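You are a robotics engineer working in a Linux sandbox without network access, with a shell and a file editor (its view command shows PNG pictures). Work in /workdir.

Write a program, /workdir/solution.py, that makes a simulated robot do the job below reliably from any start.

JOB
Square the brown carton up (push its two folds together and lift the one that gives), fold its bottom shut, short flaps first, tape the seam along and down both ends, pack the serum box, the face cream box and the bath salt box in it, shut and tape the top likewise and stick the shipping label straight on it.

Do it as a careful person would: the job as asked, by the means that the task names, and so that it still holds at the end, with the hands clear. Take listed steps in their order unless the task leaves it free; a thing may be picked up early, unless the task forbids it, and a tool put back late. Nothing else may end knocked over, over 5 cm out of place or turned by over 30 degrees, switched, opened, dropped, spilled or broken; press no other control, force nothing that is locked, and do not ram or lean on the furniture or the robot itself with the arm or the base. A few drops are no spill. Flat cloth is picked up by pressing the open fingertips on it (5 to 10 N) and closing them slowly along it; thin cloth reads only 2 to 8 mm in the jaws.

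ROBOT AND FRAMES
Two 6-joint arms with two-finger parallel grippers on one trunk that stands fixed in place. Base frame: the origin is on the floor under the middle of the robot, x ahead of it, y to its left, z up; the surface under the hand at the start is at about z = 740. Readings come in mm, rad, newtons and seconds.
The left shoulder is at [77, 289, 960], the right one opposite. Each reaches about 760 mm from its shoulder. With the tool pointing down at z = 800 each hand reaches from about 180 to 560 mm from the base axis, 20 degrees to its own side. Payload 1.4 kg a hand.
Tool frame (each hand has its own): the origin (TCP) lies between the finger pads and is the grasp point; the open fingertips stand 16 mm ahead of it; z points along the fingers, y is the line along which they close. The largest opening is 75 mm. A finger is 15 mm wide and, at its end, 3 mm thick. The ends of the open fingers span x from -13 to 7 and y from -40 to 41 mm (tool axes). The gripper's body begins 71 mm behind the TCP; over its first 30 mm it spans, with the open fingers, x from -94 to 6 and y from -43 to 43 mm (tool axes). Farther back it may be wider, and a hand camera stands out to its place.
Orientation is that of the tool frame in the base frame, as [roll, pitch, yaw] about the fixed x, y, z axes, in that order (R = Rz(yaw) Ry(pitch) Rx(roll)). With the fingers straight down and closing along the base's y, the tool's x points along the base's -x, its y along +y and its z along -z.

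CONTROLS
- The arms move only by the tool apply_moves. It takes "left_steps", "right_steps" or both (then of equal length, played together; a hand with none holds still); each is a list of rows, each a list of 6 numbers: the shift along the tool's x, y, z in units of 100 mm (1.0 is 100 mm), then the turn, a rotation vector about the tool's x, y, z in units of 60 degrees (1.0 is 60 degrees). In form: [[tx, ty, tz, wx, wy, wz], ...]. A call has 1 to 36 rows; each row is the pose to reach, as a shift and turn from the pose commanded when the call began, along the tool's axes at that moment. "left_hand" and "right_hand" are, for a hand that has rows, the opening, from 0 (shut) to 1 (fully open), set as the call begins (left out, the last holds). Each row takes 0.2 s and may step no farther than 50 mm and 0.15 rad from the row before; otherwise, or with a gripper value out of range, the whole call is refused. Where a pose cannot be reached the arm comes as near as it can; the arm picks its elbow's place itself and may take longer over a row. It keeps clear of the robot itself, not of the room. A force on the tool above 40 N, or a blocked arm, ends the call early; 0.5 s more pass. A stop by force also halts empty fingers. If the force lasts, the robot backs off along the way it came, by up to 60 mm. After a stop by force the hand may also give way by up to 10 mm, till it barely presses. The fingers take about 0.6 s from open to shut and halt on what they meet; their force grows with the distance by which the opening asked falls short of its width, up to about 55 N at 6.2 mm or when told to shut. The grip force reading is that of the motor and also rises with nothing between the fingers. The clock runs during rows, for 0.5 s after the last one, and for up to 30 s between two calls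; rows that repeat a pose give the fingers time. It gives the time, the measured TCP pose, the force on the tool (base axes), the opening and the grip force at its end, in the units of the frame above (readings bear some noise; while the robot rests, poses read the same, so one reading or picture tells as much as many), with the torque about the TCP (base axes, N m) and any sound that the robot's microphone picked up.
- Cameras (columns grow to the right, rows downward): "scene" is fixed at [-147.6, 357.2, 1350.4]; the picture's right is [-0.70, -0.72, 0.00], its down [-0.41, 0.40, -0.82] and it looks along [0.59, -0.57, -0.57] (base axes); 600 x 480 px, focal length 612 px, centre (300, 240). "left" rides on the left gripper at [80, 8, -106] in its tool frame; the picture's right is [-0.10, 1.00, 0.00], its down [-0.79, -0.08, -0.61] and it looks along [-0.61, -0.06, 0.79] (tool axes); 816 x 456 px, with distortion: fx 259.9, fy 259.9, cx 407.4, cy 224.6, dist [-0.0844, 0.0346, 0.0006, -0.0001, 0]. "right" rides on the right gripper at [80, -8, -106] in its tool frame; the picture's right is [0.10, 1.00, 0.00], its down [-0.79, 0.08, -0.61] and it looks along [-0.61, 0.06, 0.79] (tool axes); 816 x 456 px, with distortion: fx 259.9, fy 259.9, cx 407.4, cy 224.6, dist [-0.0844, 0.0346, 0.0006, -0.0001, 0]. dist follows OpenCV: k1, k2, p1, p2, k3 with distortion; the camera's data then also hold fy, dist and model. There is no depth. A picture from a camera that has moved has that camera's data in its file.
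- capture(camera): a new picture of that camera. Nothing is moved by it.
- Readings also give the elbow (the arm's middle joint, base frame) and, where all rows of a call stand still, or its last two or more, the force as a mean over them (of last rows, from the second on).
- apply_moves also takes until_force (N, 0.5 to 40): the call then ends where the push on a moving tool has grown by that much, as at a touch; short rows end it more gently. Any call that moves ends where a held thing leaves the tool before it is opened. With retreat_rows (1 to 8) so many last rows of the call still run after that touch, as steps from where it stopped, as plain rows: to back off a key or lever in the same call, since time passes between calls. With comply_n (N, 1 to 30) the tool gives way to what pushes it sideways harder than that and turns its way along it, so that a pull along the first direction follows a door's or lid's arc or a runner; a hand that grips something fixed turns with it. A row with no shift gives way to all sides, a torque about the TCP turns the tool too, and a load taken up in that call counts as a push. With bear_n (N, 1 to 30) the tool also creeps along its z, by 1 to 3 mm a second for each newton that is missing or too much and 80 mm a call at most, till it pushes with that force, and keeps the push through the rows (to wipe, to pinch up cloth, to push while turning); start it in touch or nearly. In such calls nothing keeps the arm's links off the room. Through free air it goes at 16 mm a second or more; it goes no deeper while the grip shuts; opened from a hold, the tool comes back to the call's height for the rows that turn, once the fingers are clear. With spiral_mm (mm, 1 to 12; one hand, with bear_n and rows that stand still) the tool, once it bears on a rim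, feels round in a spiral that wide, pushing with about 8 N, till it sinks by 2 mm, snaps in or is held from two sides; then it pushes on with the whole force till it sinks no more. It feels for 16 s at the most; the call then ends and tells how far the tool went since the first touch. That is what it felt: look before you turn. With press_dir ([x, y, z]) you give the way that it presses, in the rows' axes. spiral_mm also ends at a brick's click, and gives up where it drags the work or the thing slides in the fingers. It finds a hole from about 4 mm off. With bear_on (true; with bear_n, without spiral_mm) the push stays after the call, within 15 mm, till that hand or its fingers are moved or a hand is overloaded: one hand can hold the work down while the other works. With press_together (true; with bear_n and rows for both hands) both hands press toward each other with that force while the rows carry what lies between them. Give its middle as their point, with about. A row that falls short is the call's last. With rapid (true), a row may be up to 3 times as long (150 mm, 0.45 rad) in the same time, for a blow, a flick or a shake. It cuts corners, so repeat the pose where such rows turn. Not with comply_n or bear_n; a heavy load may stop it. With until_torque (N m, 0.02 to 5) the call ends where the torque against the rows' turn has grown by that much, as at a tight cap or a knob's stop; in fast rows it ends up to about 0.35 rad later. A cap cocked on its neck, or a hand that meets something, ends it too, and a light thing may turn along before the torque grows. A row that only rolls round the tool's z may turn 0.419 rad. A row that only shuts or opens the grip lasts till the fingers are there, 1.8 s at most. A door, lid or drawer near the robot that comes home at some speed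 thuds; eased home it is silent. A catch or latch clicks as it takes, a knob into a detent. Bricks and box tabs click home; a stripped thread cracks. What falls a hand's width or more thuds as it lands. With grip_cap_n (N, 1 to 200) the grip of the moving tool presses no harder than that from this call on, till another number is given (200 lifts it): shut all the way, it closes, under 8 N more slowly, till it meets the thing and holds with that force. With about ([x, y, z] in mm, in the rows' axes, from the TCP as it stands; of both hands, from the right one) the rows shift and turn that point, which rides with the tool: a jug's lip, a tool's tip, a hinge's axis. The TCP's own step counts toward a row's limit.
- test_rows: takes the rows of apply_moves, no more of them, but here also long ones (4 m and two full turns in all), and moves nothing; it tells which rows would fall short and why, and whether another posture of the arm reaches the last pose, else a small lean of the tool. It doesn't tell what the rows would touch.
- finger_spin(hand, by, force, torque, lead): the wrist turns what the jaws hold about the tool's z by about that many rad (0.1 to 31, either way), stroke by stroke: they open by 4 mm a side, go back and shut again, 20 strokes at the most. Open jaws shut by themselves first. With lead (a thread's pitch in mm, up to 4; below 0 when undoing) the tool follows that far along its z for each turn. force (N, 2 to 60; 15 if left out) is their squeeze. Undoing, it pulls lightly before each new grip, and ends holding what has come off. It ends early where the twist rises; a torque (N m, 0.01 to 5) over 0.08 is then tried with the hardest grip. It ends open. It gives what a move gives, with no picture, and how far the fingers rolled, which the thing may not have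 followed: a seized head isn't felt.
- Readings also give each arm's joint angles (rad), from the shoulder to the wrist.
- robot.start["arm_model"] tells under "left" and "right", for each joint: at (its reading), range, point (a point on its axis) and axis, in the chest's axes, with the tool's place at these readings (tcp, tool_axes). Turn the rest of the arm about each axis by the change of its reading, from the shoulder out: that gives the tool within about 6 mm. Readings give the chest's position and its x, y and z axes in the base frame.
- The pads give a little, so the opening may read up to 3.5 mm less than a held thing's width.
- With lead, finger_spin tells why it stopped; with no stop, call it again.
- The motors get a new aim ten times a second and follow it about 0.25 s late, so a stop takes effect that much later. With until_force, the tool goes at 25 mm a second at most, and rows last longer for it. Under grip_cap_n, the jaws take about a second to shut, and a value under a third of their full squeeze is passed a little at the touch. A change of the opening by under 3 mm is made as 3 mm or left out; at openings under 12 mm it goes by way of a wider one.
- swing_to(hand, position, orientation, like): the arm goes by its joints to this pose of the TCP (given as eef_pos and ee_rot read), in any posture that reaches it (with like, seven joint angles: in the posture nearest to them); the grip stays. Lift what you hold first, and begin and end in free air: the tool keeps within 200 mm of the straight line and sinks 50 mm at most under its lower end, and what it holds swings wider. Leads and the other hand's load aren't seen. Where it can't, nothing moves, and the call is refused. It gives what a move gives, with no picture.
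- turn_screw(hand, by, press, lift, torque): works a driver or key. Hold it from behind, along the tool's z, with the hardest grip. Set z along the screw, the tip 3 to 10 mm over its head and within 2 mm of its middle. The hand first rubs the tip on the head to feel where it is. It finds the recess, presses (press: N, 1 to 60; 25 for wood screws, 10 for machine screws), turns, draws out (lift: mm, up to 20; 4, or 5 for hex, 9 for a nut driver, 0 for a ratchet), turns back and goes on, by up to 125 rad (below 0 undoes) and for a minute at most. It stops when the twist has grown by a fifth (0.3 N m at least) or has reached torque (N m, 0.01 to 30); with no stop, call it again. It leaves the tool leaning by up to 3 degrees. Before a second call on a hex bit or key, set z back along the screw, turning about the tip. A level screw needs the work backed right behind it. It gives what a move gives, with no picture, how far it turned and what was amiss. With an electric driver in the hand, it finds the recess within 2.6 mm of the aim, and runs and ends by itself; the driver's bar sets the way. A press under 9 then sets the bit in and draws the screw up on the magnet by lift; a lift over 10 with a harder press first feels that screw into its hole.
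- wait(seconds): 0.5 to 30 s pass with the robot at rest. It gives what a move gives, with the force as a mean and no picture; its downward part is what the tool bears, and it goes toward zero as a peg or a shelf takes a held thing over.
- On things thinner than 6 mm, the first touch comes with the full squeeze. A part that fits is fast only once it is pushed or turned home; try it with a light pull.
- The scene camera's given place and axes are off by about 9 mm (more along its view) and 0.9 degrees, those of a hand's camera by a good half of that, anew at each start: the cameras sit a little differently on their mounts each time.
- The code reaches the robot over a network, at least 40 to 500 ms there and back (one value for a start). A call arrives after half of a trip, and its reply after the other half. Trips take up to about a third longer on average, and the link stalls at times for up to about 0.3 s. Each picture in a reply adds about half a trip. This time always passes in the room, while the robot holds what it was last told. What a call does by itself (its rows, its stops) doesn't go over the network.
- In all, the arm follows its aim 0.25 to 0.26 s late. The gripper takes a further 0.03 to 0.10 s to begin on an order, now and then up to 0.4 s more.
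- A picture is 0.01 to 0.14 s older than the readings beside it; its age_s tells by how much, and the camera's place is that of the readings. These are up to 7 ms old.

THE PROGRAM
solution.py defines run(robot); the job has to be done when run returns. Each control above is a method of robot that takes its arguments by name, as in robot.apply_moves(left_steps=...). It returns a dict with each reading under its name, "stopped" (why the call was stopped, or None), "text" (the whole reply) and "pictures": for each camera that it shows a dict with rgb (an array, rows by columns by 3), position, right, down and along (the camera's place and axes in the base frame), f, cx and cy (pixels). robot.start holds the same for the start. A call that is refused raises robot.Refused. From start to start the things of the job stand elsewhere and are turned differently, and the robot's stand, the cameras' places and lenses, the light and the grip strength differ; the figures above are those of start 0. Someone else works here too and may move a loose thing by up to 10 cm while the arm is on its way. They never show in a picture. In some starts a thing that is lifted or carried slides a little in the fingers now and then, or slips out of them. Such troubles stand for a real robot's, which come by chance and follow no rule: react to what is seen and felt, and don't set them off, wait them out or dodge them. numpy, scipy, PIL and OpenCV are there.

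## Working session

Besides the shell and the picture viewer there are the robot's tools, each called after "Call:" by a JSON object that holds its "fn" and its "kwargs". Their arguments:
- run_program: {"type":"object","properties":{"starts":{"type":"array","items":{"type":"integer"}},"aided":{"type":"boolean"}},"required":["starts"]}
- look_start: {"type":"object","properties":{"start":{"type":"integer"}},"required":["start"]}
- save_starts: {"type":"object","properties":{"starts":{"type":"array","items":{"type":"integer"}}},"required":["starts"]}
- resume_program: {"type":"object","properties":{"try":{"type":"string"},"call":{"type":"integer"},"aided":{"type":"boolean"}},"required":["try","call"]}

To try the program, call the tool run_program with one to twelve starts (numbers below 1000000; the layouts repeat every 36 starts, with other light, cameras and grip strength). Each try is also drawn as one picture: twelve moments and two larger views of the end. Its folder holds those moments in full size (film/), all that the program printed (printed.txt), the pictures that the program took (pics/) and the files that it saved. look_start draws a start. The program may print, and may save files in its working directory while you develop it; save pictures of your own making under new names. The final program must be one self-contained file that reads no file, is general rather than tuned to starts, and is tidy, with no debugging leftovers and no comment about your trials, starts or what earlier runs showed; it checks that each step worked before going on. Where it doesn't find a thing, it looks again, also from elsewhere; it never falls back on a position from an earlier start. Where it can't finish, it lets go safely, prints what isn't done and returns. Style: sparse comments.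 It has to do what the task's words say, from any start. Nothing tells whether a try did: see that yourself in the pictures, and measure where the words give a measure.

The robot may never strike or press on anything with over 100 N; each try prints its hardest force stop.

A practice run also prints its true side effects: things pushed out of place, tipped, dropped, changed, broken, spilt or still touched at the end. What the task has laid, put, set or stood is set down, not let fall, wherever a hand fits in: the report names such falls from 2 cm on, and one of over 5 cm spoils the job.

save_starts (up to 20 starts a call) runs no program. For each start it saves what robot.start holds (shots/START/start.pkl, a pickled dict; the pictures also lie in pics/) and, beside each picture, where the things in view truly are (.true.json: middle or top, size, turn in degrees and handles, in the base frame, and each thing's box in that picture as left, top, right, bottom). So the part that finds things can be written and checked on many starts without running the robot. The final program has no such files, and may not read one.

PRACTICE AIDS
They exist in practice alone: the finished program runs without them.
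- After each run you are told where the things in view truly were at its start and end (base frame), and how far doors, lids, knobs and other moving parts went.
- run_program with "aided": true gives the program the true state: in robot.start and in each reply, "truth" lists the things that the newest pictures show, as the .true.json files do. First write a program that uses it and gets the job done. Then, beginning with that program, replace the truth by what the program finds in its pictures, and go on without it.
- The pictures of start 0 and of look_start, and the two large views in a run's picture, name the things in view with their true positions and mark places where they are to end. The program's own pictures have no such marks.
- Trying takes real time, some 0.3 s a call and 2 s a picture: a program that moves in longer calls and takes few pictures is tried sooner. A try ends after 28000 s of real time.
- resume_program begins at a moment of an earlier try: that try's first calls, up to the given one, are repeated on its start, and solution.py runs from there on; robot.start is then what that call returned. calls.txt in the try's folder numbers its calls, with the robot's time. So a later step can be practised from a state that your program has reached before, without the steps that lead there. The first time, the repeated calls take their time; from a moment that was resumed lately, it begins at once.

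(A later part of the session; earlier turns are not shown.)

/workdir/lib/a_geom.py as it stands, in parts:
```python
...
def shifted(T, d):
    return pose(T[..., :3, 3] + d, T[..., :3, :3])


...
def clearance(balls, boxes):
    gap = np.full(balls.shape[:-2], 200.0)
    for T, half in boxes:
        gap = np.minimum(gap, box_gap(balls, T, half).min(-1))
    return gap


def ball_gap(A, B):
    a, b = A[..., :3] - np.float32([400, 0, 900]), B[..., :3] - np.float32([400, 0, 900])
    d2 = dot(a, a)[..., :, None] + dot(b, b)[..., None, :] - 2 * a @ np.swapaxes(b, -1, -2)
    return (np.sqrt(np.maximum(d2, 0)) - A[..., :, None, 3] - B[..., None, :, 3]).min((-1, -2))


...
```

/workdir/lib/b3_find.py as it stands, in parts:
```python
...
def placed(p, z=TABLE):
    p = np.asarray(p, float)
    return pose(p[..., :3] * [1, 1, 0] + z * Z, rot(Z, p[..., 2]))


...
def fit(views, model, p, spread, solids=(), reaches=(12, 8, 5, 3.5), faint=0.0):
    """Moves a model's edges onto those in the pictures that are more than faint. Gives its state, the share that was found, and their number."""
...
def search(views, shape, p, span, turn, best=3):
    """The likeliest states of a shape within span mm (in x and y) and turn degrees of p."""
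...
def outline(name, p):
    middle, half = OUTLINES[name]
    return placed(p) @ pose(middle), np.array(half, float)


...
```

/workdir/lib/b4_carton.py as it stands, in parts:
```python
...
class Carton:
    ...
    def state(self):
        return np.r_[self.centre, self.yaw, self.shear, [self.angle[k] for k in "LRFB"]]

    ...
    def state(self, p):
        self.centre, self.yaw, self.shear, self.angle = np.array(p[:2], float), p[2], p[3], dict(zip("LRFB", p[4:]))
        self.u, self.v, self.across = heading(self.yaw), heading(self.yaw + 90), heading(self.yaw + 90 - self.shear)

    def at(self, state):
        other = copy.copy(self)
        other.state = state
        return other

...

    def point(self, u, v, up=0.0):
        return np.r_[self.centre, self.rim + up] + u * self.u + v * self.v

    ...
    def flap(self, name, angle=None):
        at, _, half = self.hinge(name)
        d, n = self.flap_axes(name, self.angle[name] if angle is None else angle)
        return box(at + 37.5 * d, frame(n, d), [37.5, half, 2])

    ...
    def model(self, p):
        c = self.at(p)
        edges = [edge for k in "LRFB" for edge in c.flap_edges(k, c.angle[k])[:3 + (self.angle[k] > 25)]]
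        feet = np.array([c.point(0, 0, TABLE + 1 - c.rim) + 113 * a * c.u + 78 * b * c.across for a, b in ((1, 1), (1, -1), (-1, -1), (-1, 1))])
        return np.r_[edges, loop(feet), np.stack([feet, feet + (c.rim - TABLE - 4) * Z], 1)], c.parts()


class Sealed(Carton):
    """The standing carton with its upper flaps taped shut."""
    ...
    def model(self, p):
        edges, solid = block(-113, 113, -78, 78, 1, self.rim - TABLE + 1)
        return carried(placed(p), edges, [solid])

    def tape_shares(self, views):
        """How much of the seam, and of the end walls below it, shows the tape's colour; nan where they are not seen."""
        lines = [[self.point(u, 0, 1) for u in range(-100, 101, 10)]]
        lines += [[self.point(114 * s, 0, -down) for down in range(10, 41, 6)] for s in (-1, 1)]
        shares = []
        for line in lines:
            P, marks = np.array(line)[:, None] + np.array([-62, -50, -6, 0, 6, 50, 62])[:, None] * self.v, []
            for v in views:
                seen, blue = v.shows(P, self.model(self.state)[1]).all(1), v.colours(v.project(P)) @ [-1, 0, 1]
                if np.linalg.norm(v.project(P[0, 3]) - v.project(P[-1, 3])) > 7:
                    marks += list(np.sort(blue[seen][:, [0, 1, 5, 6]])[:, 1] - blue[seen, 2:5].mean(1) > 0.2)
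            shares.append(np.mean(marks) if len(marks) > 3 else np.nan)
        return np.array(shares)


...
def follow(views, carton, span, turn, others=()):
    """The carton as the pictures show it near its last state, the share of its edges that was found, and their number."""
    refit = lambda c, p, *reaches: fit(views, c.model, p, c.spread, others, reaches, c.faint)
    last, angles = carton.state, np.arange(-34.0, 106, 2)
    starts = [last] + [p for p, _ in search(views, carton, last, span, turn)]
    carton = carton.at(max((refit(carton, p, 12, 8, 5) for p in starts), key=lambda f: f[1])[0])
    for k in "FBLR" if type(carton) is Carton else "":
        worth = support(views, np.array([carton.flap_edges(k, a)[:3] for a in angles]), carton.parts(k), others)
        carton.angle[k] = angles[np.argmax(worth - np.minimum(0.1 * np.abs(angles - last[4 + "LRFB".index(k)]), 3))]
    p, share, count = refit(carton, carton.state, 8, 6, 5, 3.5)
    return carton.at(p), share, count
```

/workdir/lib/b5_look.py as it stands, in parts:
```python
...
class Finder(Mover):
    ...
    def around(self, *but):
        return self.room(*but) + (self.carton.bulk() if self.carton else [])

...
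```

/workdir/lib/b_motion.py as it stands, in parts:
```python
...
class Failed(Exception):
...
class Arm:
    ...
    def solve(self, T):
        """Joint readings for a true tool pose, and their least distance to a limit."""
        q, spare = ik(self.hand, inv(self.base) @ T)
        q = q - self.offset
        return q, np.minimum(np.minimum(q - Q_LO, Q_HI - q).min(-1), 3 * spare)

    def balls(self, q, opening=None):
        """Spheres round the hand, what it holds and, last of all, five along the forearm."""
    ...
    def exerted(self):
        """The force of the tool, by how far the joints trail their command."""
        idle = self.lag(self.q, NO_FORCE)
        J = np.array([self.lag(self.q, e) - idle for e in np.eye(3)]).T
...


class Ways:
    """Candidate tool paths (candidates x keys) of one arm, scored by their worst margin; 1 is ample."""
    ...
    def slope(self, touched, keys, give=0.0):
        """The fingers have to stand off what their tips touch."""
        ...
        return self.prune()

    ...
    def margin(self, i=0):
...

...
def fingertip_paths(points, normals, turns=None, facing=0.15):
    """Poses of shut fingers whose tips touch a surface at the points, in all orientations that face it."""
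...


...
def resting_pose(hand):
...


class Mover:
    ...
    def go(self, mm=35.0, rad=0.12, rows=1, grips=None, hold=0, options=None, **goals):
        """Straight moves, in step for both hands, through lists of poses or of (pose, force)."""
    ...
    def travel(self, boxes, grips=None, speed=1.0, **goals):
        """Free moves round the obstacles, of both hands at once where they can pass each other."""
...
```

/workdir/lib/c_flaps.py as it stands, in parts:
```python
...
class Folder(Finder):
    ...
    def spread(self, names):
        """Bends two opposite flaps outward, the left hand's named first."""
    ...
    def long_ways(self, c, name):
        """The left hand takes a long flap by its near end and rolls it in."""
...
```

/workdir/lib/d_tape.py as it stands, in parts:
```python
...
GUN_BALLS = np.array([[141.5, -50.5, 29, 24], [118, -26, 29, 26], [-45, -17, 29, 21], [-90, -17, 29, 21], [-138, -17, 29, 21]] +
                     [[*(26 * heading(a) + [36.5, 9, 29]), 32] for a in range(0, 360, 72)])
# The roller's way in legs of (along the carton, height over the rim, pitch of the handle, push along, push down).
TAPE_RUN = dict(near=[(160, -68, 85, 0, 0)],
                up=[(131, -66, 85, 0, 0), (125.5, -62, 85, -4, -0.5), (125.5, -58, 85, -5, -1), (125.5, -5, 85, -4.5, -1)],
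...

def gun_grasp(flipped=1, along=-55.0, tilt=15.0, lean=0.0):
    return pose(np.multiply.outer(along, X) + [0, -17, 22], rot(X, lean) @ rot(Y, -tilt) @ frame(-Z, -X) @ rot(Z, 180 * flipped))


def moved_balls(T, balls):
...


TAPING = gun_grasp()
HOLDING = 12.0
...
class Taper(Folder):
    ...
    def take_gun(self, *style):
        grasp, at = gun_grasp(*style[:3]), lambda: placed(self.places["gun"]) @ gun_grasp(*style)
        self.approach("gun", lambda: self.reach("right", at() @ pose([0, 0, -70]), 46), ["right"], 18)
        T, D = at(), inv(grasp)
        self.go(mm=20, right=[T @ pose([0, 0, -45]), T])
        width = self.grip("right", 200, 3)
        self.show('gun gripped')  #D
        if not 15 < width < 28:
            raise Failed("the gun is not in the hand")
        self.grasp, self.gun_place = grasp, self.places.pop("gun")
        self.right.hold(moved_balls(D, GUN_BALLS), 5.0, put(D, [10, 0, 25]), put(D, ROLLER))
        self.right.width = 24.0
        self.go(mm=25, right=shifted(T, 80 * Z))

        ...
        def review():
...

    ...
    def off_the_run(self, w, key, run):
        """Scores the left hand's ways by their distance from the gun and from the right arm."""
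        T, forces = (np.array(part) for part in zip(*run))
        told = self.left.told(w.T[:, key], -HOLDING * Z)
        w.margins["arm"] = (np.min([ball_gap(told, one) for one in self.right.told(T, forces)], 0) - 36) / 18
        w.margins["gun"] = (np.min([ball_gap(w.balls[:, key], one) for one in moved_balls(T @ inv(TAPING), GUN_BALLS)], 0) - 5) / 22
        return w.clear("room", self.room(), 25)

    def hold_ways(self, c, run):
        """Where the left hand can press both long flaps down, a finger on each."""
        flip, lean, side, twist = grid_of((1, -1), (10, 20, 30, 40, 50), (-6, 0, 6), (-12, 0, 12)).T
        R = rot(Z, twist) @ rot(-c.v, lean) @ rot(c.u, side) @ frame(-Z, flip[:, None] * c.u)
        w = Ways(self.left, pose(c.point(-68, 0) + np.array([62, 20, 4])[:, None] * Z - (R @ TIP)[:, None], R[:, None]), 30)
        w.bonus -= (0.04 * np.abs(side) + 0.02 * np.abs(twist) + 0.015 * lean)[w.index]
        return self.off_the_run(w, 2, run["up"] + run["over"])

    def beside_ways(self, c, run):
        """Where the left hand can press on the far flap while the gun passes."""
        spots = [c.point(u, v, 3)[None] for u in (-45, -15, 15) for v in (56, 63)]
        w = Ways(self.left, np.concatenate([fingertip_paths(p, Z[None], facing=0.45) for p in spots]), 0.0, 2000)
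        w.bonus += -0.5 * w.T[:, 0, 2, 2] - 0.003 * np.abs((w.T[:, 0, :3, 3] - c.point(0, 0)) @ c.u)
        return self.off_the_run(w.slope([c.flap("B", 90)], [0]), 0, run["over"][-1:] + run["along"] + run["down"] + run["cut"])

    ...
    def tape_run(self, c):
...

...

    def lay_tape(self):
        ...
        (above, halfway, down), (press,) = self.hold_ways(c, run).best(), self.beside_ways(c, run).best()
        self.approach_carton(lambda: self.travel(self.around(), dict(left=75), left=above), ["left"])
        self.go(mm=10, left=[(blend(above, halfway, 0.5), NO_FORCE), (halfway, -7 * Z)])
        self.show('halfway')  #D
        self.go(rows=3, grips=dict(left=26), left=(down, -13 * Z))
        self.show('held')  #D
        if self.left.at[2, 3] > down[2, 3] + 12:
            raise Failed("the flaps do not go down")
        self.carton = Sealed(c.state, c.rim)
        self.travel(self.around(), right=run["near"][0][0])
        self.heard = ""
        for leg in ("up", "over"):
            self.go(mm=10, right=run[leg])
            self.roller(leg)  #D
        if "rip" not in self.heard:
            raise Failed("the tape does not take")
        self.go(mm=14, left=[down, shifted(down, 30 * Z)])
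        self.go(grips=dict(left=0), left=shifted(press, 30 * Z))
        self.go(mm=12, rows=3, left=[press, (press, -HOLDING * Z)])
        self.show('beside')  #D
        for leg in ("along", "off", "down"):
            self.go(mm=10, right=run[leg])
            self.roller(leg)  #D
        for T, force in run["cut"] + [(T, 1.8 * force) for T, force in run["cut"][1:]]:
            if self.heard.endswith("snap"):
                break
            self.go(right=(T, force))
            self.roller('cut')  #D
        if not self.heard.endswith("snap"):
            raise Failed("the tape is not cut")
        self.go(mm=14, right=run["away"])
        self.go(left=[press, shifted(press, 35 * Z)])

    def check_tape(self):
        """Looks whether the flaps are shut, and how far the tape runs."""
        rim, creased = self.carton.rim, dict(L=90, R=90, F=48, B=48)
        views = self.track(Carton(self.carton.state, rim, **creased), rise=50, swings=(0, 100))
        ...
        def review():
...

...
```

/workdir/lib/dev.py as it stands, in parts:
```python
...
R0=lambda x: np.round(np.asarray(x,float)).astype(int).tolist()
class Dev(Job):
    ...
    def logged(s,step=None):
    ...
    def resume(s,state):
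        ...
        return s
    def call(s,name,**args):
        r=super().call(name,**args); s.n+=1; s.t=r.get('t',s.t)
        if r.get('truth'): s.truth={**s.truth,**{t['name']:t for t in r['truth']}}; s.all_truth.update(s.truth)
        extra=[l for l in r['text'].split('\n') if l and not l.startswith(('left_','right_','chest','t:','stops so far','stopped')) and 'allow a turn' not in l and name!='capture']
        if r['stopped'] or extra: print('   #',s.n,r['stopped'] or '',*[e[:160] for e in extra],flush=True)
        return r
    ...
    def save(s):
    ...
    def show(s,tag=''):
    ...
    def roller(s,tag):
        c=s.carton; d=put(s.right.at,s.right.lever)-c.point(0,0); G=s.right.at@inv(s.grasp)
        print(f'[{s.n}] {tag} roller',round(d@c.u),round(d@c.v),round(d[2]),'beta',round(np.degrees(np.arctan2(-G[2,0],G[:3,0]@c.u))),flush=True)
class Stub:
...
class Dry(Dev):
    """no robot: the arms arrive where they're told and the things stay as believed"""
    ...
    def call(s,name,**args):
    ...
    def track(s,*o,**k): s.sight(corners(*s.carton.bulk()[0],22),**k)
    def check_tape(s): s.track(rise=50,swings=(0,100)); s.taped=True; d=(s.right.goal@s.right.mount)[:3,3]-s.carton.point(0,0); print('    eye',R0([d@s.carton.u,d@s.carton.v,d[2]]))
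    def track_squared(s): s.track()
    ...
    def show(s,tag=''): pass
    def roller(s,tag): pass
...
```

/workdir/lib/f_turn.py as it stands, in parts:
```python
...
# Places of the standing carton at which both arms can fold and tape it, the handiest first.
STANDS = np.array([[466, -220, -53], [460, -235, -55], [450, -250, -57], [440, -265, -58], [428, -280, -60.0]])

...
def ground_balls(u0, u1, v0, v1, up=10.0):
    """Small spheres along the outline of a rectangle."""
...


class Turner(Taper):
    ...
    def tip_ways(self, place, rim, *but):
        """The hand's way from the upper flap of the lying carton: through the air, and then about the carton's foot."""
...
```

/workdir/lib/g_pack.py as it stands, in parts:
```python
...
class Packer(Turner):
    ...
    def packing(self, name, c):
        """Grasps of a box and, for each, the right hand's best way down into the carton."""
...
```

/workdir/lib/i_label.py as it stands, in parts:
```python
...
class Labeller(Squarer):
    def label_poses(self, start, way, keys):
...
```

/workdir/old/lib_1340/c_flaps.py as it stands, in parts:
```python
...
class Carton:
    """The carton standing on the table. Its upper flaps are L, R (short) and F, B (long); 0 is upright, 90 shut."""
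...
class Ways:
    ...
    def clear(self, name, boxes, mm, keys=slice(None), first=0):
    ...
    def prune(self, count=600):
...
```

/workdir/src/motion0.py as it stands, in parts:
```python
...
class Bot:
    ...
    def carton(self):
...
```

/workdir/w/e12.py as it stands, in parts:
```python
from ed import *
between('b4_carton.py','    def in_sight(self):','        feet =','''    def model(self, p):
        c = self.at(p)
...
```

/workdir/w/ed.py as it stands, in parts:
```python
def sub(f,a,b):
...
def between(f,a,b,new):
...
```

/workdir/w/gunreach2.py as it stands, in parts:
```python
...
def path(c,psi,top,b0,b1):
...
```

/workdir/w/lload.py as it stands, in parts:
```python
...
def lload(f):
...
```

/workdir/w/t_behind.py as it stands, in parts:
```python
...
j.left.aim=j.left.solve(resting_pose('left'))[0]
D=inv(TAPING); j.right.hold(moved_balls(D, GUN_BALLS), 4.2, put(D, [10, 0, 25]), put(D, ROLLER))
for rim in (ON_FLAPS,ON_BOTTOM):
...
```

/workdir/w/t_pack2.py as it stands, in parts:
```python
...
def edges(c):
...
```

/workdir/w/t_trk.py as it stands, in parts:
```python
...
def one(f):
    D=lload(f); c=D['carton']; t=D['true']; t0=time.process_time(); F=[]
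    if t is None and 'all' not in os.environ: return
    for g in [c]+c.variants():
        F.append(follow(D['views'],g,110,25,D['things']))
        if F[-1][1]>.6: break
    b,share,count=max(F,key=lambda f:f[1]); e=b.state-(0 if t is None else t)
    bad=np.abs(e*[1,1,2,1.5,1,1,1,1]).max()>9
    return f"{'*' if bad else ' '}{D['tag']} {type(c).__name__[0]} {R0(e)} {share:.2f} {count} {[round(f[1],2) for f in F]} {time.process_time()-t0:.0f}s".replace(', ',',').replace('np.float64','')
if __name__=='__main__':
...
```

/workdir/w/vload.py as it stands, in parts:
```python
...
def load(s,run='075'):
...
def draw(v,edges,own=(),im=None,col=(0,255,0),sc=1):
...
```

View /workdir/w/a.png

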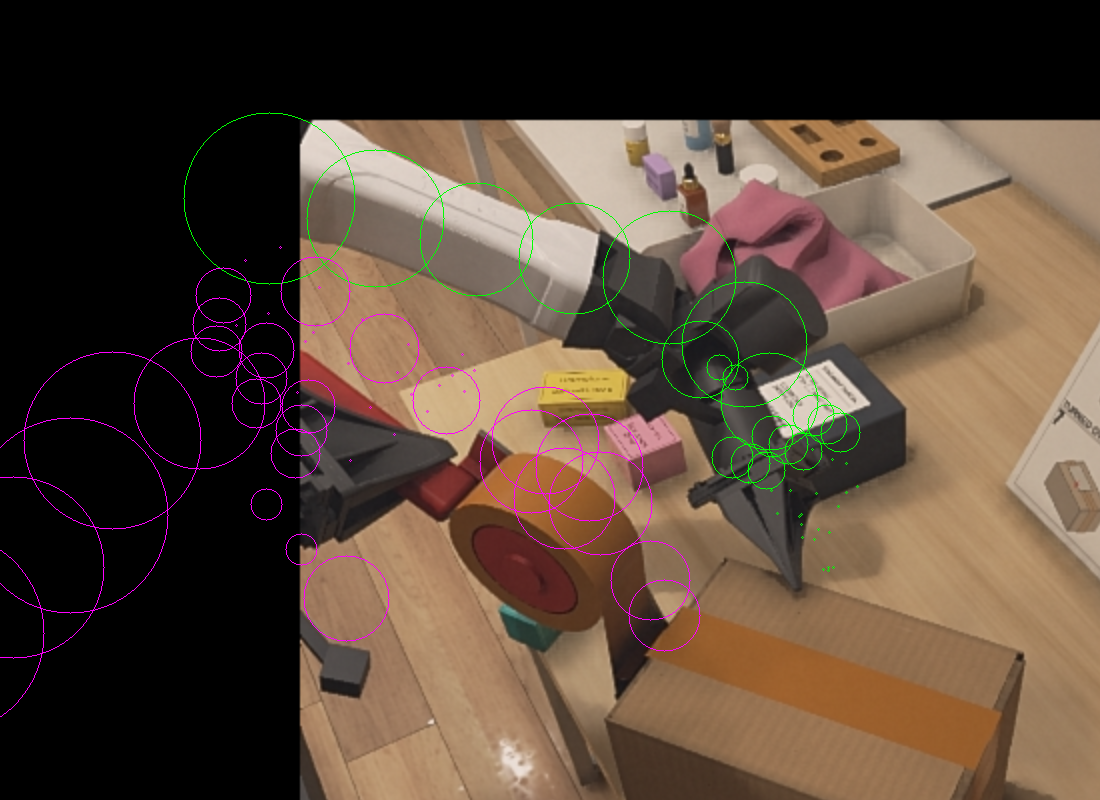

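```bash
cd /workdir; grep -H "leant" runs/0[78]*/log.txt runs/07*/printed.txt 2>/dev/null | cut -c1-170 | head -20; cd w; cat > t_stand.py <<'EOF'
import sys; sys.path.insert(0,'/workdir/lib')
from dev import *
j=Dry(Stub()); j.places={}; j.clutter=[]
for h,a in j.arms.items(): a.aim=a.solve(resting_pose(h))[0]
D=inv(TAPING)
def gap(c):
    run=j.tape_run(c); legs=run['along']+run['off']+run['down']+run['cut']
    spots=[c.point(u,v,3)[None] for u in (-75,-45,-15,15) for v in (50,60)]
    w=Ways(j.left,np.concatenate([fingertip_paths(p,Z[None],facing=0.45) for p in spots]),0.0,3000).slope([c.flap("B",90)],[0])
    T=np.array([t for t,_ in legs]); G=moved_balls(T@D,GUN_BALLS)
    g=np.min([ball_gap(w.balls[:,0,-3:],one) for one in G],0)
    w=j.off_the_run(w,0,legs); g=np.min([ball_gap(w.balls[:,0,-3:],one) for one in G],0)
    ok=w.margin(slice(None))>0.6
    return g[ok].max() if ok.any() else -1, j.right.solve(np.array([T for leg in run.values() for T,_ in leg]))[1].min()
for yaw in (-41,-47,-53,-59):
  for y in (-160,-200,-240,-280):
    o=f'{yaw} {y}'
    for x in (430,455,480,505):
        a,b=gap(Sealed(np.array([x,y,yaw],float),ON_FLAPS)),gap(Sealed(np.array([x,y,yaw],float),ON_BOTTOM))
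        o+=f' | gap {a[0]:3.0f} {b[0]:3.0f} reach {a[1]:.2f} {b[1]:5.2f}'
    print(o)
EOF
python t_stand.py
```

```text
runs/080_start9/log.txt:   # 177  the right forearm leant on something, up to 5 N
runs/083_start32/log.txt:   # 191  the left forearm leant on something, up to 4 N
runs/083_start32/log.txt:   # 192  the left forearm leant on something, up to 5 N
runs/076_start30/printed.txt:   # 138  the right forearm leant on something, up to 5 N
-41 -160 | gap 100 111 reach 0.42  0.26 | gap  92 102 reach 0.43  0.29 | gap  86  92 reach 0.45  0.33 | gap  81  83 reach 0.48  0.34
-41 -200 | gap 116 122 reach 0.29  0.13 | gap 110 114 reach 0.30  0.16 | gap 104 106 reach 0.32  0.19 | gap  99 100 reach 0.35  0.23
-41 -240 | gap 132 133 reach 0.18 -0.00 | gap 125 126 reach 0.19  0.02 | gap 120 120 reach 0.21  0.05 | gap 117 114 reach 0.24  0.09
-41 -280 | gap 149 147 reach 0.10 -0.14 | gap 141 140 reach 0.10 -0.12 | gap 136 134 reach 0.12 -0.09 | gap 126 129 reach 0.15 -0.04
-47 -160 | gap  70  81 reach 0.55  0.37 | gap  64  72 reach 0.57  0.40 | gap  59  63 reach 0.60  0.43 | gap  53  54 reach 0.63  0.43
-47 -200 | gap  86  91 reach 0.41  0.24 | gap  80  83 reach 0.43  0.28 | gap  74  76 reach 0.45  0.32 | gap  70  71 reach 0.48  0.35
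-47 -240 | gap  99 100 reach 0.28  0.12 | gap  96  95 reach 0.30  0.15 | gap  90  90 reach 0.32  0.19 | gap  88  84 reach 0.36  0.24
-47 -280 | gap 120 117 reach 0.17 -0.01 | gap 110 109 reach 0.19  0.02 | gap 108 103 reach 0.21  0.05 | gap  84  84 reach 0.25  0.10
-53 -160 | gap  33  48 reach 0.58  0.47 | gap  29  39 reach 0.65  0.51 | gap  -1  -1 reach 0.72  0.52 | gap  -1  -1 reach 0.76  0.52
-53 -200 | gap  53  57 reach 0.54  0.34 | gap  48  47 reach 0.57  0.39 | gap  47  40 reach 0.60  0.44 | gap  42  -1 reach 0.63  0.44
-53 -240 | gap  71  70 reach 0.41  0.22 | gap  65  62 reach 0.43  0.27 | gap  61  60 reach 0.46  0.32 | gap  61  54 reach 0.49  0.36
-53 -280 | gap  92  86 reach 0.28  0.11 | gap  78  73 reach 0.30  0.15 | gap  51  53 reach 0.33  0.20 | gap  48  72 reach 0.37  0.25
-59 -160 | gap  -1  -1 reach 0.52  0.52 | gap  -1  -1 reach 0.58  0.58 | gap  -1  -1 reach 0.65  0.62 | gap  -1  -1 reach 0.71  0.62
-59 -200 | gap  -1  26 reach 0.54  0.44 | gap  -1  -1 reach 0.62  0.49 | gap  -1  -1 reach 0.68  0.53 | gap  -1  -1 reach 0.75  0.53
-59 -240 | gap  46  42 reach 0.53  0.33 | gap  -1  -1 reach 0.56  0.37 | gap  -1  -1 reach 0.60  0.43 | gap  36  -1 reach 0.64  0.45
-59 -280 | gap  48  60 reach 0.40  0.21 | gap  -1  40 reach 0.43  0.26 | gap  -1  -1 reach 0.46  0.32 | gap  -1  -1 reach 0.51  0.37
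```

```bash
cd /workdir/w; cat > t_stand2.py <<'EOF'
import sys,io,contextlib; sys.path.insert(0,'/workdir/lib')
from dev import *
import c_flaps,b_motion
j=Dry(Stub()); j.places={}; j.clutter=[]
for h,a in j.arms.items(): a.aim=a.solve(resting_pose(h))[0]
class Got(Exception): pass
def bp(a,b,keys=(-1,)):
    ia, ib = (np.unique(np.geomspace(1, len(w.T), 36).astype(int) - 1) for w in (a, b))
    A, B = (w.balls[i][:, [min(k, w.T.shape[1] - 1) for k in keys], ::2] for w, i in ((a, ia), (b, ib)))
    gap = np.array([ball_gap(one, B).min(1) for one in A])
    e=Got(); e.m=np.minimum(np.minimum(a.margin(ia)[:,None],b.margin(ib)[None]),(gap-15)/22).max(); raise e
c_flaps.best_pair=bp
def m(f):
    try: f()
    except Got as e: return e.m
def row(st):
    o={}
    for rim in (ON_FLAPS,ON_BOTTOM):
        j.carton=Carton(st,rim); o.setdefault('spr',[]).append(m(lambda:j.spread('BF')))
        j.carton=Carton(st,rim,F=-12,B=-12); o.setdefault('short',[]).append(m(j.fold_short))
        c=Carton(st,rim,L=90,R=90,F=-10,B=-10); o.setdefault('long',[]).append(min(j.long_ways(c,k).margin() for k in 'BF'))
        c=Carton(st,rim,L=90,R=90,F=44,B=44); run=j.tape_run(c); o.setdefault('hold',[]).append(j.hold_ways(c,run).margin())
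    j.carton=Carton(st,ON_BOTTOM,F=-12,B=-12); o['sprLR']=[m(lambda:j.spread('LR'))]
    c=Carton(st,ON_BOTTOM,**dict.fromkeys('LRFB',-12)); o['pack']=[j.packing(n,c)[1].margin() for n in PACKED]
    o['lay']=[Ways(j.left,j.label_poses(c.point(0,LABEL_BESIDE),c.u,LAY),26).clear('room',TOP,12).prune().margin()]
    j.stand=st; o['tip']=[max(j.tip_ways(np.array(p,float),r).margin() for p in ([480,-240,-82],[470,-200,-75],[500,-180,-78])) for r in (ON_FLAPS,ON_BOTTOM)]
    return ' '.join(k+' '+','.join(f'{x:.1f}' for x in v) for k,v in o.items())
L=[pickle.load(open(f'layout{k}.pkl','rb')) for k in range(36) if os.path.exists(f'layout{k}.pkl')]
print(len(L))
for st in eval(sys.argv[1]):
    st=np.array(st,float)
    g=[clearance(moved_balls(placed(st),ground_balls(-114,114,-79,79)),D['cl']+[outline('label',D['T']['label'])]) for D in L]
    e=[moved_balls(placed(st),ground_balls(-114,114,-79,79))[:,0].min()-D['edge'] for D in L]
    print(R0(st),row(st),'| clutter',R0(np.sort(g)[:5]),'edge',round(min(e)),flush=True)
EOF
python t_stand2.py "[(466,-220,-53),(470,-180,-45),(455,-190,-46),(440,-190,-46),(480,-200,-47),(460,-215,-49),(445,-225,-50),(430,-225,-51),(450,-160,-42)]"
```

```text
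12
[466, -220, -53] spr 1.0,1.0 short 0.9,1.5 long 1.6,1.0 hold 3.7,3.7 sprLR 0.5 pack 0.7,0.4,1.2 lay 2.2 tip 1.4,1.5 | clutter [-15, 2, 26, 60, 81] edge -3
[470, -180, -45] spr 1.0,1.4 short 0.5,1.4 long 1.3,0.6 hold 3.0,2.4 sprLR 1.0 pack 0.7,0.4,1.2 lay 2.4 tip 1.2,1.3 | clutter [-15, -8, 8, 31, 68] edge -3
[455, -190, -46] spr 1.0,1.4 short 0.9,1.5 long 1.2,0.6 hold 3.0,2.5 sprLR 1.1 pack 0.7,0.4,1.2 lay 2.0 tip 1.4,1.4 | clutter [-15, 2, 24, 49, 84] edge -18
[440, -190, -46] spr 1.0,1.4 short 1.0,1.6 long 0.8,0.4 hold 3.1,2.8 sprLR 1.2 pack 0.7,0.4,1.2 lay 1.9 tip 1.3,1.4 | clutter [-12, 11, 33, 60, 99] edge -33
[480, -200, -47] spr 1.0,1.0 short -0.0,1.3 long 1.5,0.9 hold 1.6,3.7 sprLR 1.0 pack 0.7,0.4,1.2 lay 2.4 tip 1.0,1.2 | clutter [-15, -4, 11, 39, 61] edge 8
[460, -215, -49] spr 0.9,0.9 short 0.9,1.5 long 1.5,0.9 hold 1.7,3.7 sprLR 1.0 pack 0.7,0.4,1.2 lay 2.3 tip 1.3,1.4 | clutter [-9, 11, 32, 62, 83] edge -12
[445, -225, -50] spr 1.0,1.0 short 1.0,1.6 long 1.4,0.9 hold 1.8,3.7 sprLR 1.0 pack 0.7,0.4,1.2 lay 2.0 tip 1.4,1.3 | clutter [3, 26, 49, 80, 100] edge -26
[430, -225, -51] spr 1.0,1.0 short 1.2,1.8 long 1.0,0.7 hold 2.7,3.7 sprLR 1.0 pack 0.7,0.4,1.2 lay 2.0 tip 1.4,1.5 | clutter [7, 35, 60, 91, 116] edge -41
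[450, -160, -42] spr 1.2,1.5 short 0.8,1.5 long 0.7,0.3 hold 3.3,3.0 sprLR 1.0 pack 0.7,0.4,1.2 lay 1.8 tip 1.4,1.4 | clutter [-15, -9, 7, 29, 79] edge -25
```

```bash
cd /workdir/w; S="[(460,-205,-48),(447,-222,-50),(435,-238,-52),(424,-254,-54),(412,-268,-56)]"; python t_stand2.py "$S"; cat > t1.py <<EOF
exec(open('t_stand.py').read().split('for yaw')[0])
for st in $S:
    c=Sealed(np.array(st,float),ON_BOTTOM); run=j.tape_run(c)
    q,r=j.right.solve(np.array([T for leg in run.values() for T,_ in leg])); k=r.argmin()
    print(st,np.round([*gap(Sealed(np.array(st,float),ON_FLAPS)),*gap(c)],2).tolist(),k,np.round(q[k]-Q_LO,2).tolist(),np.round(Q_HI-q[k],2).tolist())
print(np.round(r,2).tolist())
for tilt in (5,15,25,35):
    import d_tape; d_tape.TAPING=gun_grasp(tilt=tilt)
    print(tilt,[round(j.right.solve(np.array([T for leg in j.tape_run(Sealed(np.array(st,float),rim)).values() for T,_ in leg]))[1].min(),2) for rim in (ON_FLAPS,ON_BOTTOM) for st in $S])
EOF
python t1.py | sed 's/np.float64//g'
```

```text
12
[460, -205, -48] spr 1.0,1.0 short 0.9,1.5 long 1.4,0.8 hold 2.5,3.7 sprLR 1.0 pack 0.7,0.4,1.2 lay 2.2 tip 1.3,1.4 | clutter [-15, 4, 28, 55, 82] edge -12
[447, -222, -50] spr 1.0,1.0 short 1.0,1.6 long 1.4,0.9 hold 1.9,3.7 sprLR 1.0 pack 0.7,0.4,1.2 lay 2.0 tip 1.4,1.3 | clutter [-1, 23, 46, 77, 98] edge -24
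[435, -238, -52] spr 1.0,1.0 short 1.1,1.8 long 1.3,0.9 hold 1.3,3.7 sprLR 0.9 pack 0.7,0.4,1.2 lay 2.2 tip 1.3,1.4 | clutter [11, 37, 62, 95, 113] edge -35
[424, -254, -54] spr 1.1,1.1 short 1.2,1.8 long 1.2,0.9 hold 3.7,3.7 sprLR 0.7 pack 0.7,0.4,1.3 lay 2.1 tip 1.3,1.4 | clutter [26, 53, 77, 112, 127] edge -45
[412, -268, -56] spr 1.0,1.0 short 1.3,1.8 long 1.0,0.8 hold 3.7,3.7 sprLR 0.7 pack 0.7,0.4,1.3 lay 2.0 tip 1.4,1.5 | clutter [41, 68, 91, 129, 142] edge -55
(460, -205, -48) [75.13, 0.44, 77.84, 0.29] 21 [3.6, 1.39, 2.73, 0.73, 1.96, 1.53] [2.01, 2.21, 0.29, 2.35, 1.11, 2.59]
(447, -222, -50) [74.71, 0.41, 76.61, 0.25] 21 [3.61, 1.33, 2.77, 0.75, 2.01, 1.54] [1.99, 2.26, 0.25, 2.32, 1.06, 2.57]
(435, -238, -52) [74.47, 0.4, 72.12, 0.22] 21 [3.63, 1.28, 2.8, 0.78, 2.06, 1.56] [1.97, 2.31, 0.22, 2.3, 1.01, 2.56]
(424, -254, -54) [74.71, 0.38, 72.67, 0.19] 21 [3.65, 1.23, 2.83, 0.81, 2.11, 1.57] [1.96, 2.37, 0.19, 2.27, 0.96, 2.55]
(412, -268, -56) [74.39, 0.37, 72.81, 0.17] 21 [3.67, 1.18, 2.85, 0.84, 2.16, 1.59] [1.93, 2.41, 0.17, 2.23, 0.91, 2.53]
[0.51, 0.54, 0.55, 0.55, 0.55, 0.55, 0.55, 0.57, 0.58, 0.63, 0.5, 0.38, 0.35, 0.36, 0.38, 0.4, 0.35, 0.33, 0.32, 0.24, 0.18, 0.17, 0.17, 0.18, 0.2, 0.3, 0.55]
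5 [(0.3), (0.27), (0.24), (0.22), (0.21), (-0.01), (-0.03), (-0.04), (-0.06), (-0.06)]
15 [(0.44), (0.41), (0.4), (0.38), (0.37), (0.29), (0.25), (0.22), (0.19), (0.17)]
25 [(0.61), (0.58), (0.54), (0.5), (0.45), (0.45), (0.42), (0.39), (0.37), (0.35)]
35 [(0.47), (0.5), (0.47), (0.44), (0.41), (0.53), (0.5), (0.47), (0.44), (0.41)]
```

```bash
cd /workdir/w; cat ed.py; cat > e1.py <<'EOF'
from ed import *
f='../lib/d_tape.py'
between(f,'TAPE_RUN = dict(','\n\ndef gun_grasp','''TAPE_RUN = dict(near=[(160, -70, 85, 0, 0)],
                start=[(131, -69, 85, 0, 0), (125.5, -68, 85, -4, 0), (125.5, -66, 85, -5, -0.5)],
                up=[(125.5, -22, 85, -5, -1)],
                over=[(125.5, -10, 85, -1.5, -1), (125, 6, 85, -1, -1), (120, 18, 85, -0.5, -0.5), (108, 18, 85, -0.5, 0), (103, 14, 85, -0.5, 5),
                      (45, 15, 88, -0.5, 8)],
                along=[(5, 15, 78, 0, 8), (-30, 15, 68, 0, 8), (-65, 15, 54, 0, 8), (-100, 15, 42, 0, 7), (-110, 15, 40, 0, 5), (-120, 15, 39, -1, 2.5),
                       (-133, 13, 38, -1, 0), (-134, -10, 37, 0, 0)],
                end=[(-125.5, -12, 37, 3, 0.5), (-125.5, -15, 37, 5, 0.5)],
                down=[(-125.5, -78, 37, 5, 0.5)],
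                cut=[(-125.5, -79, 45, 5, 0.5), (-125.5, -73, 53, 4, 0), (-140, -62, 55, 0, 0), (-165, -45, 55, 0, 0), (-170, 25, 60, 0, 0)])
''')
sub(f,'along=-55.0, tilt=15.0','along=-55.0, tilt=25.0')
sub(f,'moved_balls(D, GUN_BALLS), 5.0,','moved_balls(D, GUN_BALLS), 4.2,')
sub(f,'''        w.margins["gun"] = (np.min([ball_gap(w.balls[:, key], one) for one in moved_balls(T @ inv(TAPING), GUN_BALLS)], 0) - 5) / 22
''','''        balls = w.balls[:, key].copy()
        balls[:, -3:, 3] += [25, 45, 45]
        w.margins["gun"] = (np.min([ball_gap(balls, one) for one in moved_balls(T @ inv(TAPING), GUN_BALLS)], 0) - 5) / 22
''')
sub(f,'run["up"] + run["over"])','run["start"] + run["up"] + run["over"])')
sub(f,'for u in (-45, -15, 15) for v in (56, 63)]','for u in (-45, -15, 15) for v in (50, 58)]')
between(f,'        self.carton = Sealed(c.state, c.rim)','    def check_tape','''        self.carton = Sealed(c.state, c.rim)
        self.travel(self.around(), right=run["near"][0][0])
        aside = self.roll(run["near"])[1] * -Z
        aside += self.roll(run["start"], aside)[1] * c.u
        heard = self.roll(run["up"], aside)[0]
        if "rip" not in heard:
            raise Failed("the tape does not take")
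        self.roll(run["over"], aside)
        self.go(mm=14, left=[down, shifted(down, 30 * Z)])
        self.go(grips=dict(left=0), left=shifted(press, 30 * Z))
        self.go(mm=12, rows=3, left=[press, (press, -HOLDING * Z)])
        self.show('beside')  #D
        aside = aside * [1, 1, 0]
        aside -= self.roll(run["along"], aside)[1] * Z
        aside += self.roll(run["end"], aside)[1] @ c.u * c.u
        self.roll(run["down"], aside)
        if "snap" not in self.roll(run["cut"], aside)[0]:
            raise Failed("the tape is not cut")
        self.go(left=[press, shifted(press, 35 * Z)])

    def roll(self, leg, aside=0.0):
        """Runs a leg of the roller's way. Gives what was heard, and how far the roller ends from its aim."""
        self.heard = ""
        self.go(mm=10, right=[(shifted(T, aside), force) for T, force in leg])
        self.roller(self.heard)  #D
        return self.heard, put(self.right.at, self.right.lever) - put(self.right.goal, self.right.lever)

''')
sub(f,'aside += self.roll(run["start"], aside)[1] * c.u','aside += self.roll(run["start"], aside)[1] @ c.u * c.u')
f='../lib/f_turn.py'
sub(f,'[[466, -220, -53], [460, -235, -55], [450, -250, -57], [440, -265, -58], [428, -280, -60.0]]','[[460, -205, -48], [447, -222, -50], [435, -238, -52], [424, -254, -54], [412, -268, -56.0]]')
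f='../lib/dev.py'
sub(f,"round(np.degrees(np.arctan2(-G[2,0],G[:3,0]@c.u))),flush=True)","round(np.degrees(np.arctan2(-G[2,0],G[:3,0]@c.u))),'skew',round(np.degrees(np.arcsin(G[:3,2]@c.u))),round(np.degrees(np.arcsin(G[2,2]))),'F',R0(s.right.exerted()@np.c_[c.u,c.v,Z]),flush=True)")
sub(f,"if r['stopped'] or extra: print","extra=[e for e in extra if not e.startswith('heard: rip')]\n        if r['stopped'] or extra: print")
EOF
python e1.py; cat > t1.py <<'EOF'
import sys; sys.path.insert(0,'/workdir/lib')
from dev import *
j=Dry(Stub()); j.places={}; j.clutter=[]
for h,a in j.arms.items(): a.aim=a.solve(resting_pose(h))[0]
for st in STANDS:
    o=str(st)
    for rim in (ON_FLAPS,ON_BOTTOM):
        c=Sealed(st,rim); run=j.tape_run(c); b=j.beside_ways(c,run)
        o+=f" | {j.right.solve(np.array([T for leg in run.values() for T,_ in leg]))[1].min():.2f} hold {j.hold_ways(c,run).margin():.1f} "+' '.join(f'{k[:3]}{m[0]:.1f}' for k,m in b.margins.items())+str(R0((b.T[0,0,:3,3]+16*b.T[0,0,:3,2]-c.point(0,0))@np.c_[c.u,c.v]))+f' {b.T[0,0,2,2]:.2f}'
    print(o)
EOF
python t1.py
```

```text
def sub(f,a,b):
    f='/workdir/lib/'+f; s=open(f).read(); assert s.count(a)==1,(f,a,s.count(a)); open(f,'w').write(s.replace(a,b))
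def between(f,a,b,new):
    f='/workdir/lib/'+f; s=open(f).read(); i=s.index(a); j=s.index(b,i) if b else len(s); open(f,'w').write(s[:i]+new+s[j:])
[ 460. -205.  -48.] | 0.58 hold 2.5 rea0.9 tru8.0 slo1.1 arm1.5 gun0.8 roo5.4[-45, 59] -0.50 | 0.43 hold 3.7 rea0.9 tru8.0 slo1.1 arm1.8 gun0.8 roo2.4[-45, 59] -0.50
[ 447. -222.  -50.] | 0.56 hold 1.9 rea2.1 tru8.0 slo1.5 arm1.1 gun0.7 roo5.8[-45, 59] -0.50 | 0.41 hold 3.7 rea2.1 tru8.0 slo1.5 arm0.8 gun0.7 roo2.9[-45, 59] -0.50
[ 435. -238.  -52.] | 0.53 hold 1.3 rea1.9 tru8.0 slo1.5 arm1.0 gun0.6 roo5.8[-45, 59] -0.50 | 0.38 hold 3.7 rea1.9 tru8.0 slo1.5 arm0.7 gun0.6 roo2.9[-45, 59] -0.50
[ 424. -254.  -54.] | 0.49 hold 3.7 rea1.7 tru8.0 slo1.4 arm1.3 gun0.4 roo5.8[-15, 59] -0.50 | 0.36 hold 3.7 rea2.9 tru8.0 slo1.3 arm0.4 gun0.4 roo4.2[-44, 59] -0.50
[ 412. -268.  -56.] | 0.45 hold 3.7 rea1.5 tru8.0 slo1.3 arm1.2 gun0.3 roo5.8[-15, 59] -0.50 | 0.34 hold 3.7 rea1.1 tru8.0 slo1.1 arm1.4 gun0.5 roo2.4[-45, 59] -0.50
```

```bash
cd /workdir/w; python - <<'EOF'
from ed import *
sub('f_turn.py','[[460, -205, -48], [447, -222, -50], [435, -238, -52], [424, -254, -54], [412, -268, -56.0]]','[[460, -205, -47], [447, -222, -48], [435, -238, -49], [424, -254, -51], [412, -268, -52.0]]')
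sub('d_tape.py','+= [25, 45, 45]','+= [20, 40, 40]')
EOF
python t1.py; python t_stand2.py "STANDS"; cat t_sealed.py
```

```text
[ 460. -205.  -47.] | 0.56 hold 2.5 rea2.3 tru8.0 slo1.6 arm1.3 gun1.0 roo5.8[-45, 59] -0.50 | 0.41 hold 3.7 rea2.3 tru8.0 slo1.6 arm1.0 gun1.0 roo2.9[-45, 59] -0.50
[ 447. -222.  -48.] | 0.52 hold 1.8 rea2.7 tru8.0 slo1.4 arm1.4 gun1.1 roo7.2[-44, 59] -0.50 | 0.36 hold 3.7 rea2.7 tru8.0 slo1.4 arm1.2 gun1.1 roo4.2[-44, 59] -0.50
[ 435. -238.  -49.] | 0.48 hold 3.7 rea2.5 tru8.0 slo1.6 arm2.0 gun1.2 roo7.2[-44, 59] -0.50 | 0.32 hold 3.7 rea2.8 tru8.0 slo1.6 arm2.0 gun1.2 roo4.2[-44, 59] -0.50
[ 424. -254.  -51.] | 0.47 hold 3.7 rea2.3 tru8.0 slo1.6 arm1.9 gun1.2 roo7.2[-44, 59] -0.50 | 0.30 hold 3.7 rea2.9 tru8.0 slo1.6 arm1.7 gun1.2 roo4.2[-44, 59] -0.50
[ 412. -268.  -52.] | 0.45 hold 3.7 rea2.4 tru8.0 slo1.5 arm1.8 gun1.2 roo7.2[-44, 59] -0.50 | 0.26 hold 3.6 rea3.0 tru8.0 slo1.6 arm2.0 gun1.2 roo4.2[-44, 58] -0.50
12
[460, -205, -47] spr 1.0,1.1 short 0.8,1.5 long 1.4,0.8 hold 2.5,3.7 sprLR 1.1 pack 0.7,0.4,1.2 lay 2.2 tip 1.2,1.3 | clutter [-15, 5, 29, 55, 81] edge -12
[447, -222, -48] spr 1.0,1.0 short 1.0,1.6 long 1.2,0.9 hold 1.8,3.7 sprLR 1.0 pack 0.7,0.4,1.2 lay 2.0 tip 1.2,1.3 | clutter [-1, 25, 49, 77, 96] edge -25
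[435, -238, -49] spr 0.9,0.9 short 1.0,1.6 long 1.0,0.7 hold 3.7,3.7 sprLR 1.0 pack 0.7,0.4,1.2 lay 2.1 tip 1.2,1.3 | clutter [16, 43, 66, 96, 110] edge -37
[424, -254, -51] spr 1.0,1.1 short 1.2,1.8 long 0.9,0.6 hold 3.7,3.7 sprLR 1.0 pack 0.7,0.4,1.2 lay 2.0 tip 1.3,1.4 | clutter [30, 58, 82, 114, 124] edge -47
[412, -268, -52] spr 1.0,1.1 short 1.2,1.8 long 0.6,0.3 hold 3.7,3.6 sprLR 0.9 pack 0.7,0.4,1.3 lay 2.2 tip 1.2,1.4 | clutter [47, 74, 99, 132, 138] edge -58
from lload import *
from multiprocessing import Pool
def one(f):
    D=lload(f); c=D['carton']; t=D['true']
    if t is None or min(t[6:])<35 or isinstance(c,Lying): return
    o=f"{D['tag']} {R0(t[6:])}"
    for faint in (0.0,.12,.25):
        Sealed.faint=faint
        b,share,count=follow(D['views'][:2],Sealed(c.state,c.rim),110,25,D['things']); o+=f" | {R0((b.state-t)[:3])} {share:.2f}"
        if faint==.12: o+=f" {np.round(b.tape_shares(D['views'][:2]),2).tolist()}"
    return o.replace(', ',',')
if __name__=='__main__':
    cv2.setNumThreads(1)
    print('\n'.join(r for r in Pool(2).map(one,[f for p in sys.argv[1:] for f in logs('track',p)]) if r))
```

```bash
cd /workdir/w; cat > t1.py <<'EOF'
from lload import *
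import b4_carton
for f,last in [('084_start32/log215_tape.pkl',[454.5,-215.3,-57.3])]:
    D=lload('/workdir/runs/'+f); V=D['views']
    for faint in (0.1,.2,.3,.42):
        c=Sealed(np.array(last),917); Sealed.faint=faint
        S=[c.state,np.r_[470,-210,-48,c.state[3:]]]+[p for p,_ in search(V,c,c.state,110,25,4)]
        print(faint,[(R0(p[:3]),R0(r[0][:3]),round(float(r[1]),2),r[2]) for p in S for r in [fit(V,c.model,p,c.spread,D['things'],(12,8,5),faint)]])
c=Sealed(np.array([470,-210,-48.]),917); c=c.at(fit(V,c.model,c.state,c.spread,D['things'],(12,8,5,3.5),.2)[0]); print(c.tape_shares(V))
cv2.imwrite('a.png',np.hstack([draw(v,*c.model(c.state),im=v.rgb[...,::-1].copy(),col=(0,0,255))[:260,100:700] for v in V]))
EOF
python t1.py
```

```text
0.1 [([454, -215, -57], [459, -219, -55], 0.33, 138), ([470, -210, -48], [469, -215, -49], 0.44, 138), ([467, -215, -49], [469, -215, -49], 0.44, 138), ([424, -255, -49], [423, -255, -50], 0.5, 142), ([452, -225, -57], [452, -228, -60], 0.36, 136), ([482, -208, -55], [477, -210, -54], 0.21, 138)]
0.2 [([454, -215, -57], [460, -219, -55], 0.3, 137), ([470, -210, -48], [469, -215, -49], 0.4, 138), ([467, -215, -49], [469, -215, -49], 0.4, 138), ([424, -255, -49], [423, -255, -50], 0.47, 142), ([452, -225, -57], [452, -228, -60], 0.34, 136), ([482, -208, -55], [476, -212, -53], 0.2, 139)]
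0.3 [([454, -215, -57], [461, -219, -54], 0.28, 137), ([470, -210, -48], [469, -215, -49], 0.36, 138), ([467, -215, -49], [469, -215, -49], 0.36, 138), ([424, -255, -49], [423, -255, -50], 0.44, 142), ([452, -225, -57], [452, -228, -61], 0.31, 136), ([482, -208, -55], [475, -212, -53], 0.17, 139)]
0.42 [([454, -215, -57], [461, -219, -54], 0.24, 137), ([470, -210, -48], [469, -215, -49], 0.3, 138), ([467, -215, -49], [469, -215, -49], 0.3, 138), ([424, -255, -49], [423, -255, -50], 0.35, 142), ([452, -225, -57], [452, -228, -61], 0.27, 136), ([482, -208, -55], [474, -213, -52], 0.14, 139)]
[1. 1. 0.]
```

View /workdir/w/a.png

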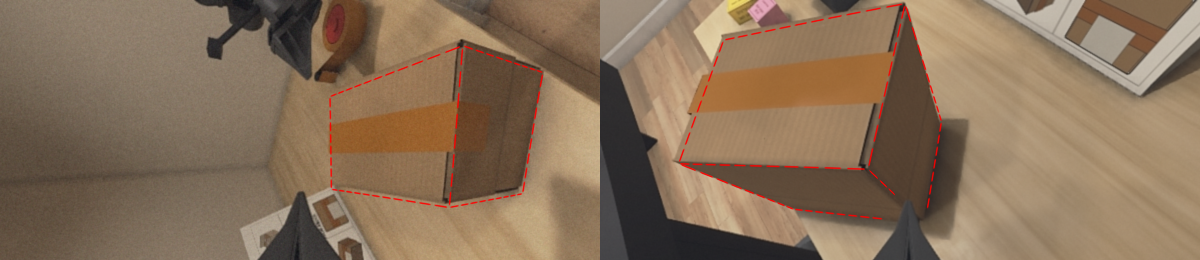

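```bash
cd /workdir/w; python - <<'EOF'
from ed import *
f='b4_carton.py'
sub(f,'''    def point(self, u, v, up=0.0):''','''    def merit(self, views):
        """What speaks for this state, apart from its edges."""
        return 0.0

    def point(self, u, v, up=0.0):''')
sub(f,'''    def tape_shares(self, views):''','''    def merit(self, views):
        return 0.25 * np.nan_to_num(self.tape_shares(views)[0])

    def tape_shares(self, views):''')
sub(f,"key=lambda f: f[1])[0])\n    for k","key=lambda f: f[1] + carton.at(f[0]).merit(views))[0])\n    for k")
sub(f,"return carton.at(p), share, count","return carton.at(p), share + 0.5 * carton.at(p).merit(views), count")
EOF
cd ..; cat > solution.py <<'EOF'
import sys; sys.path.insert(0,'/workdir/lib')
from dev import *
class E(Dev):
    k=0
    def roller(s,tag):
        super().roller(tag); s.k+=1
        if s.k in (4,5,8): s.call('capture',camera='scene'); s.save()
    def persist(s,act,review,done=None,tries=4):
        if 'tape.' in act.__qualname__: act(); s.call('capture',camera='scene'); review(); return
        super().persist(act,review,done,tries)
def run(robot):
    j=E(robot).resume('080_start32/state175'); j.stand=STANDS[0]
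    j.logged(j.tape)
EOF
```

```text
(no output)
```

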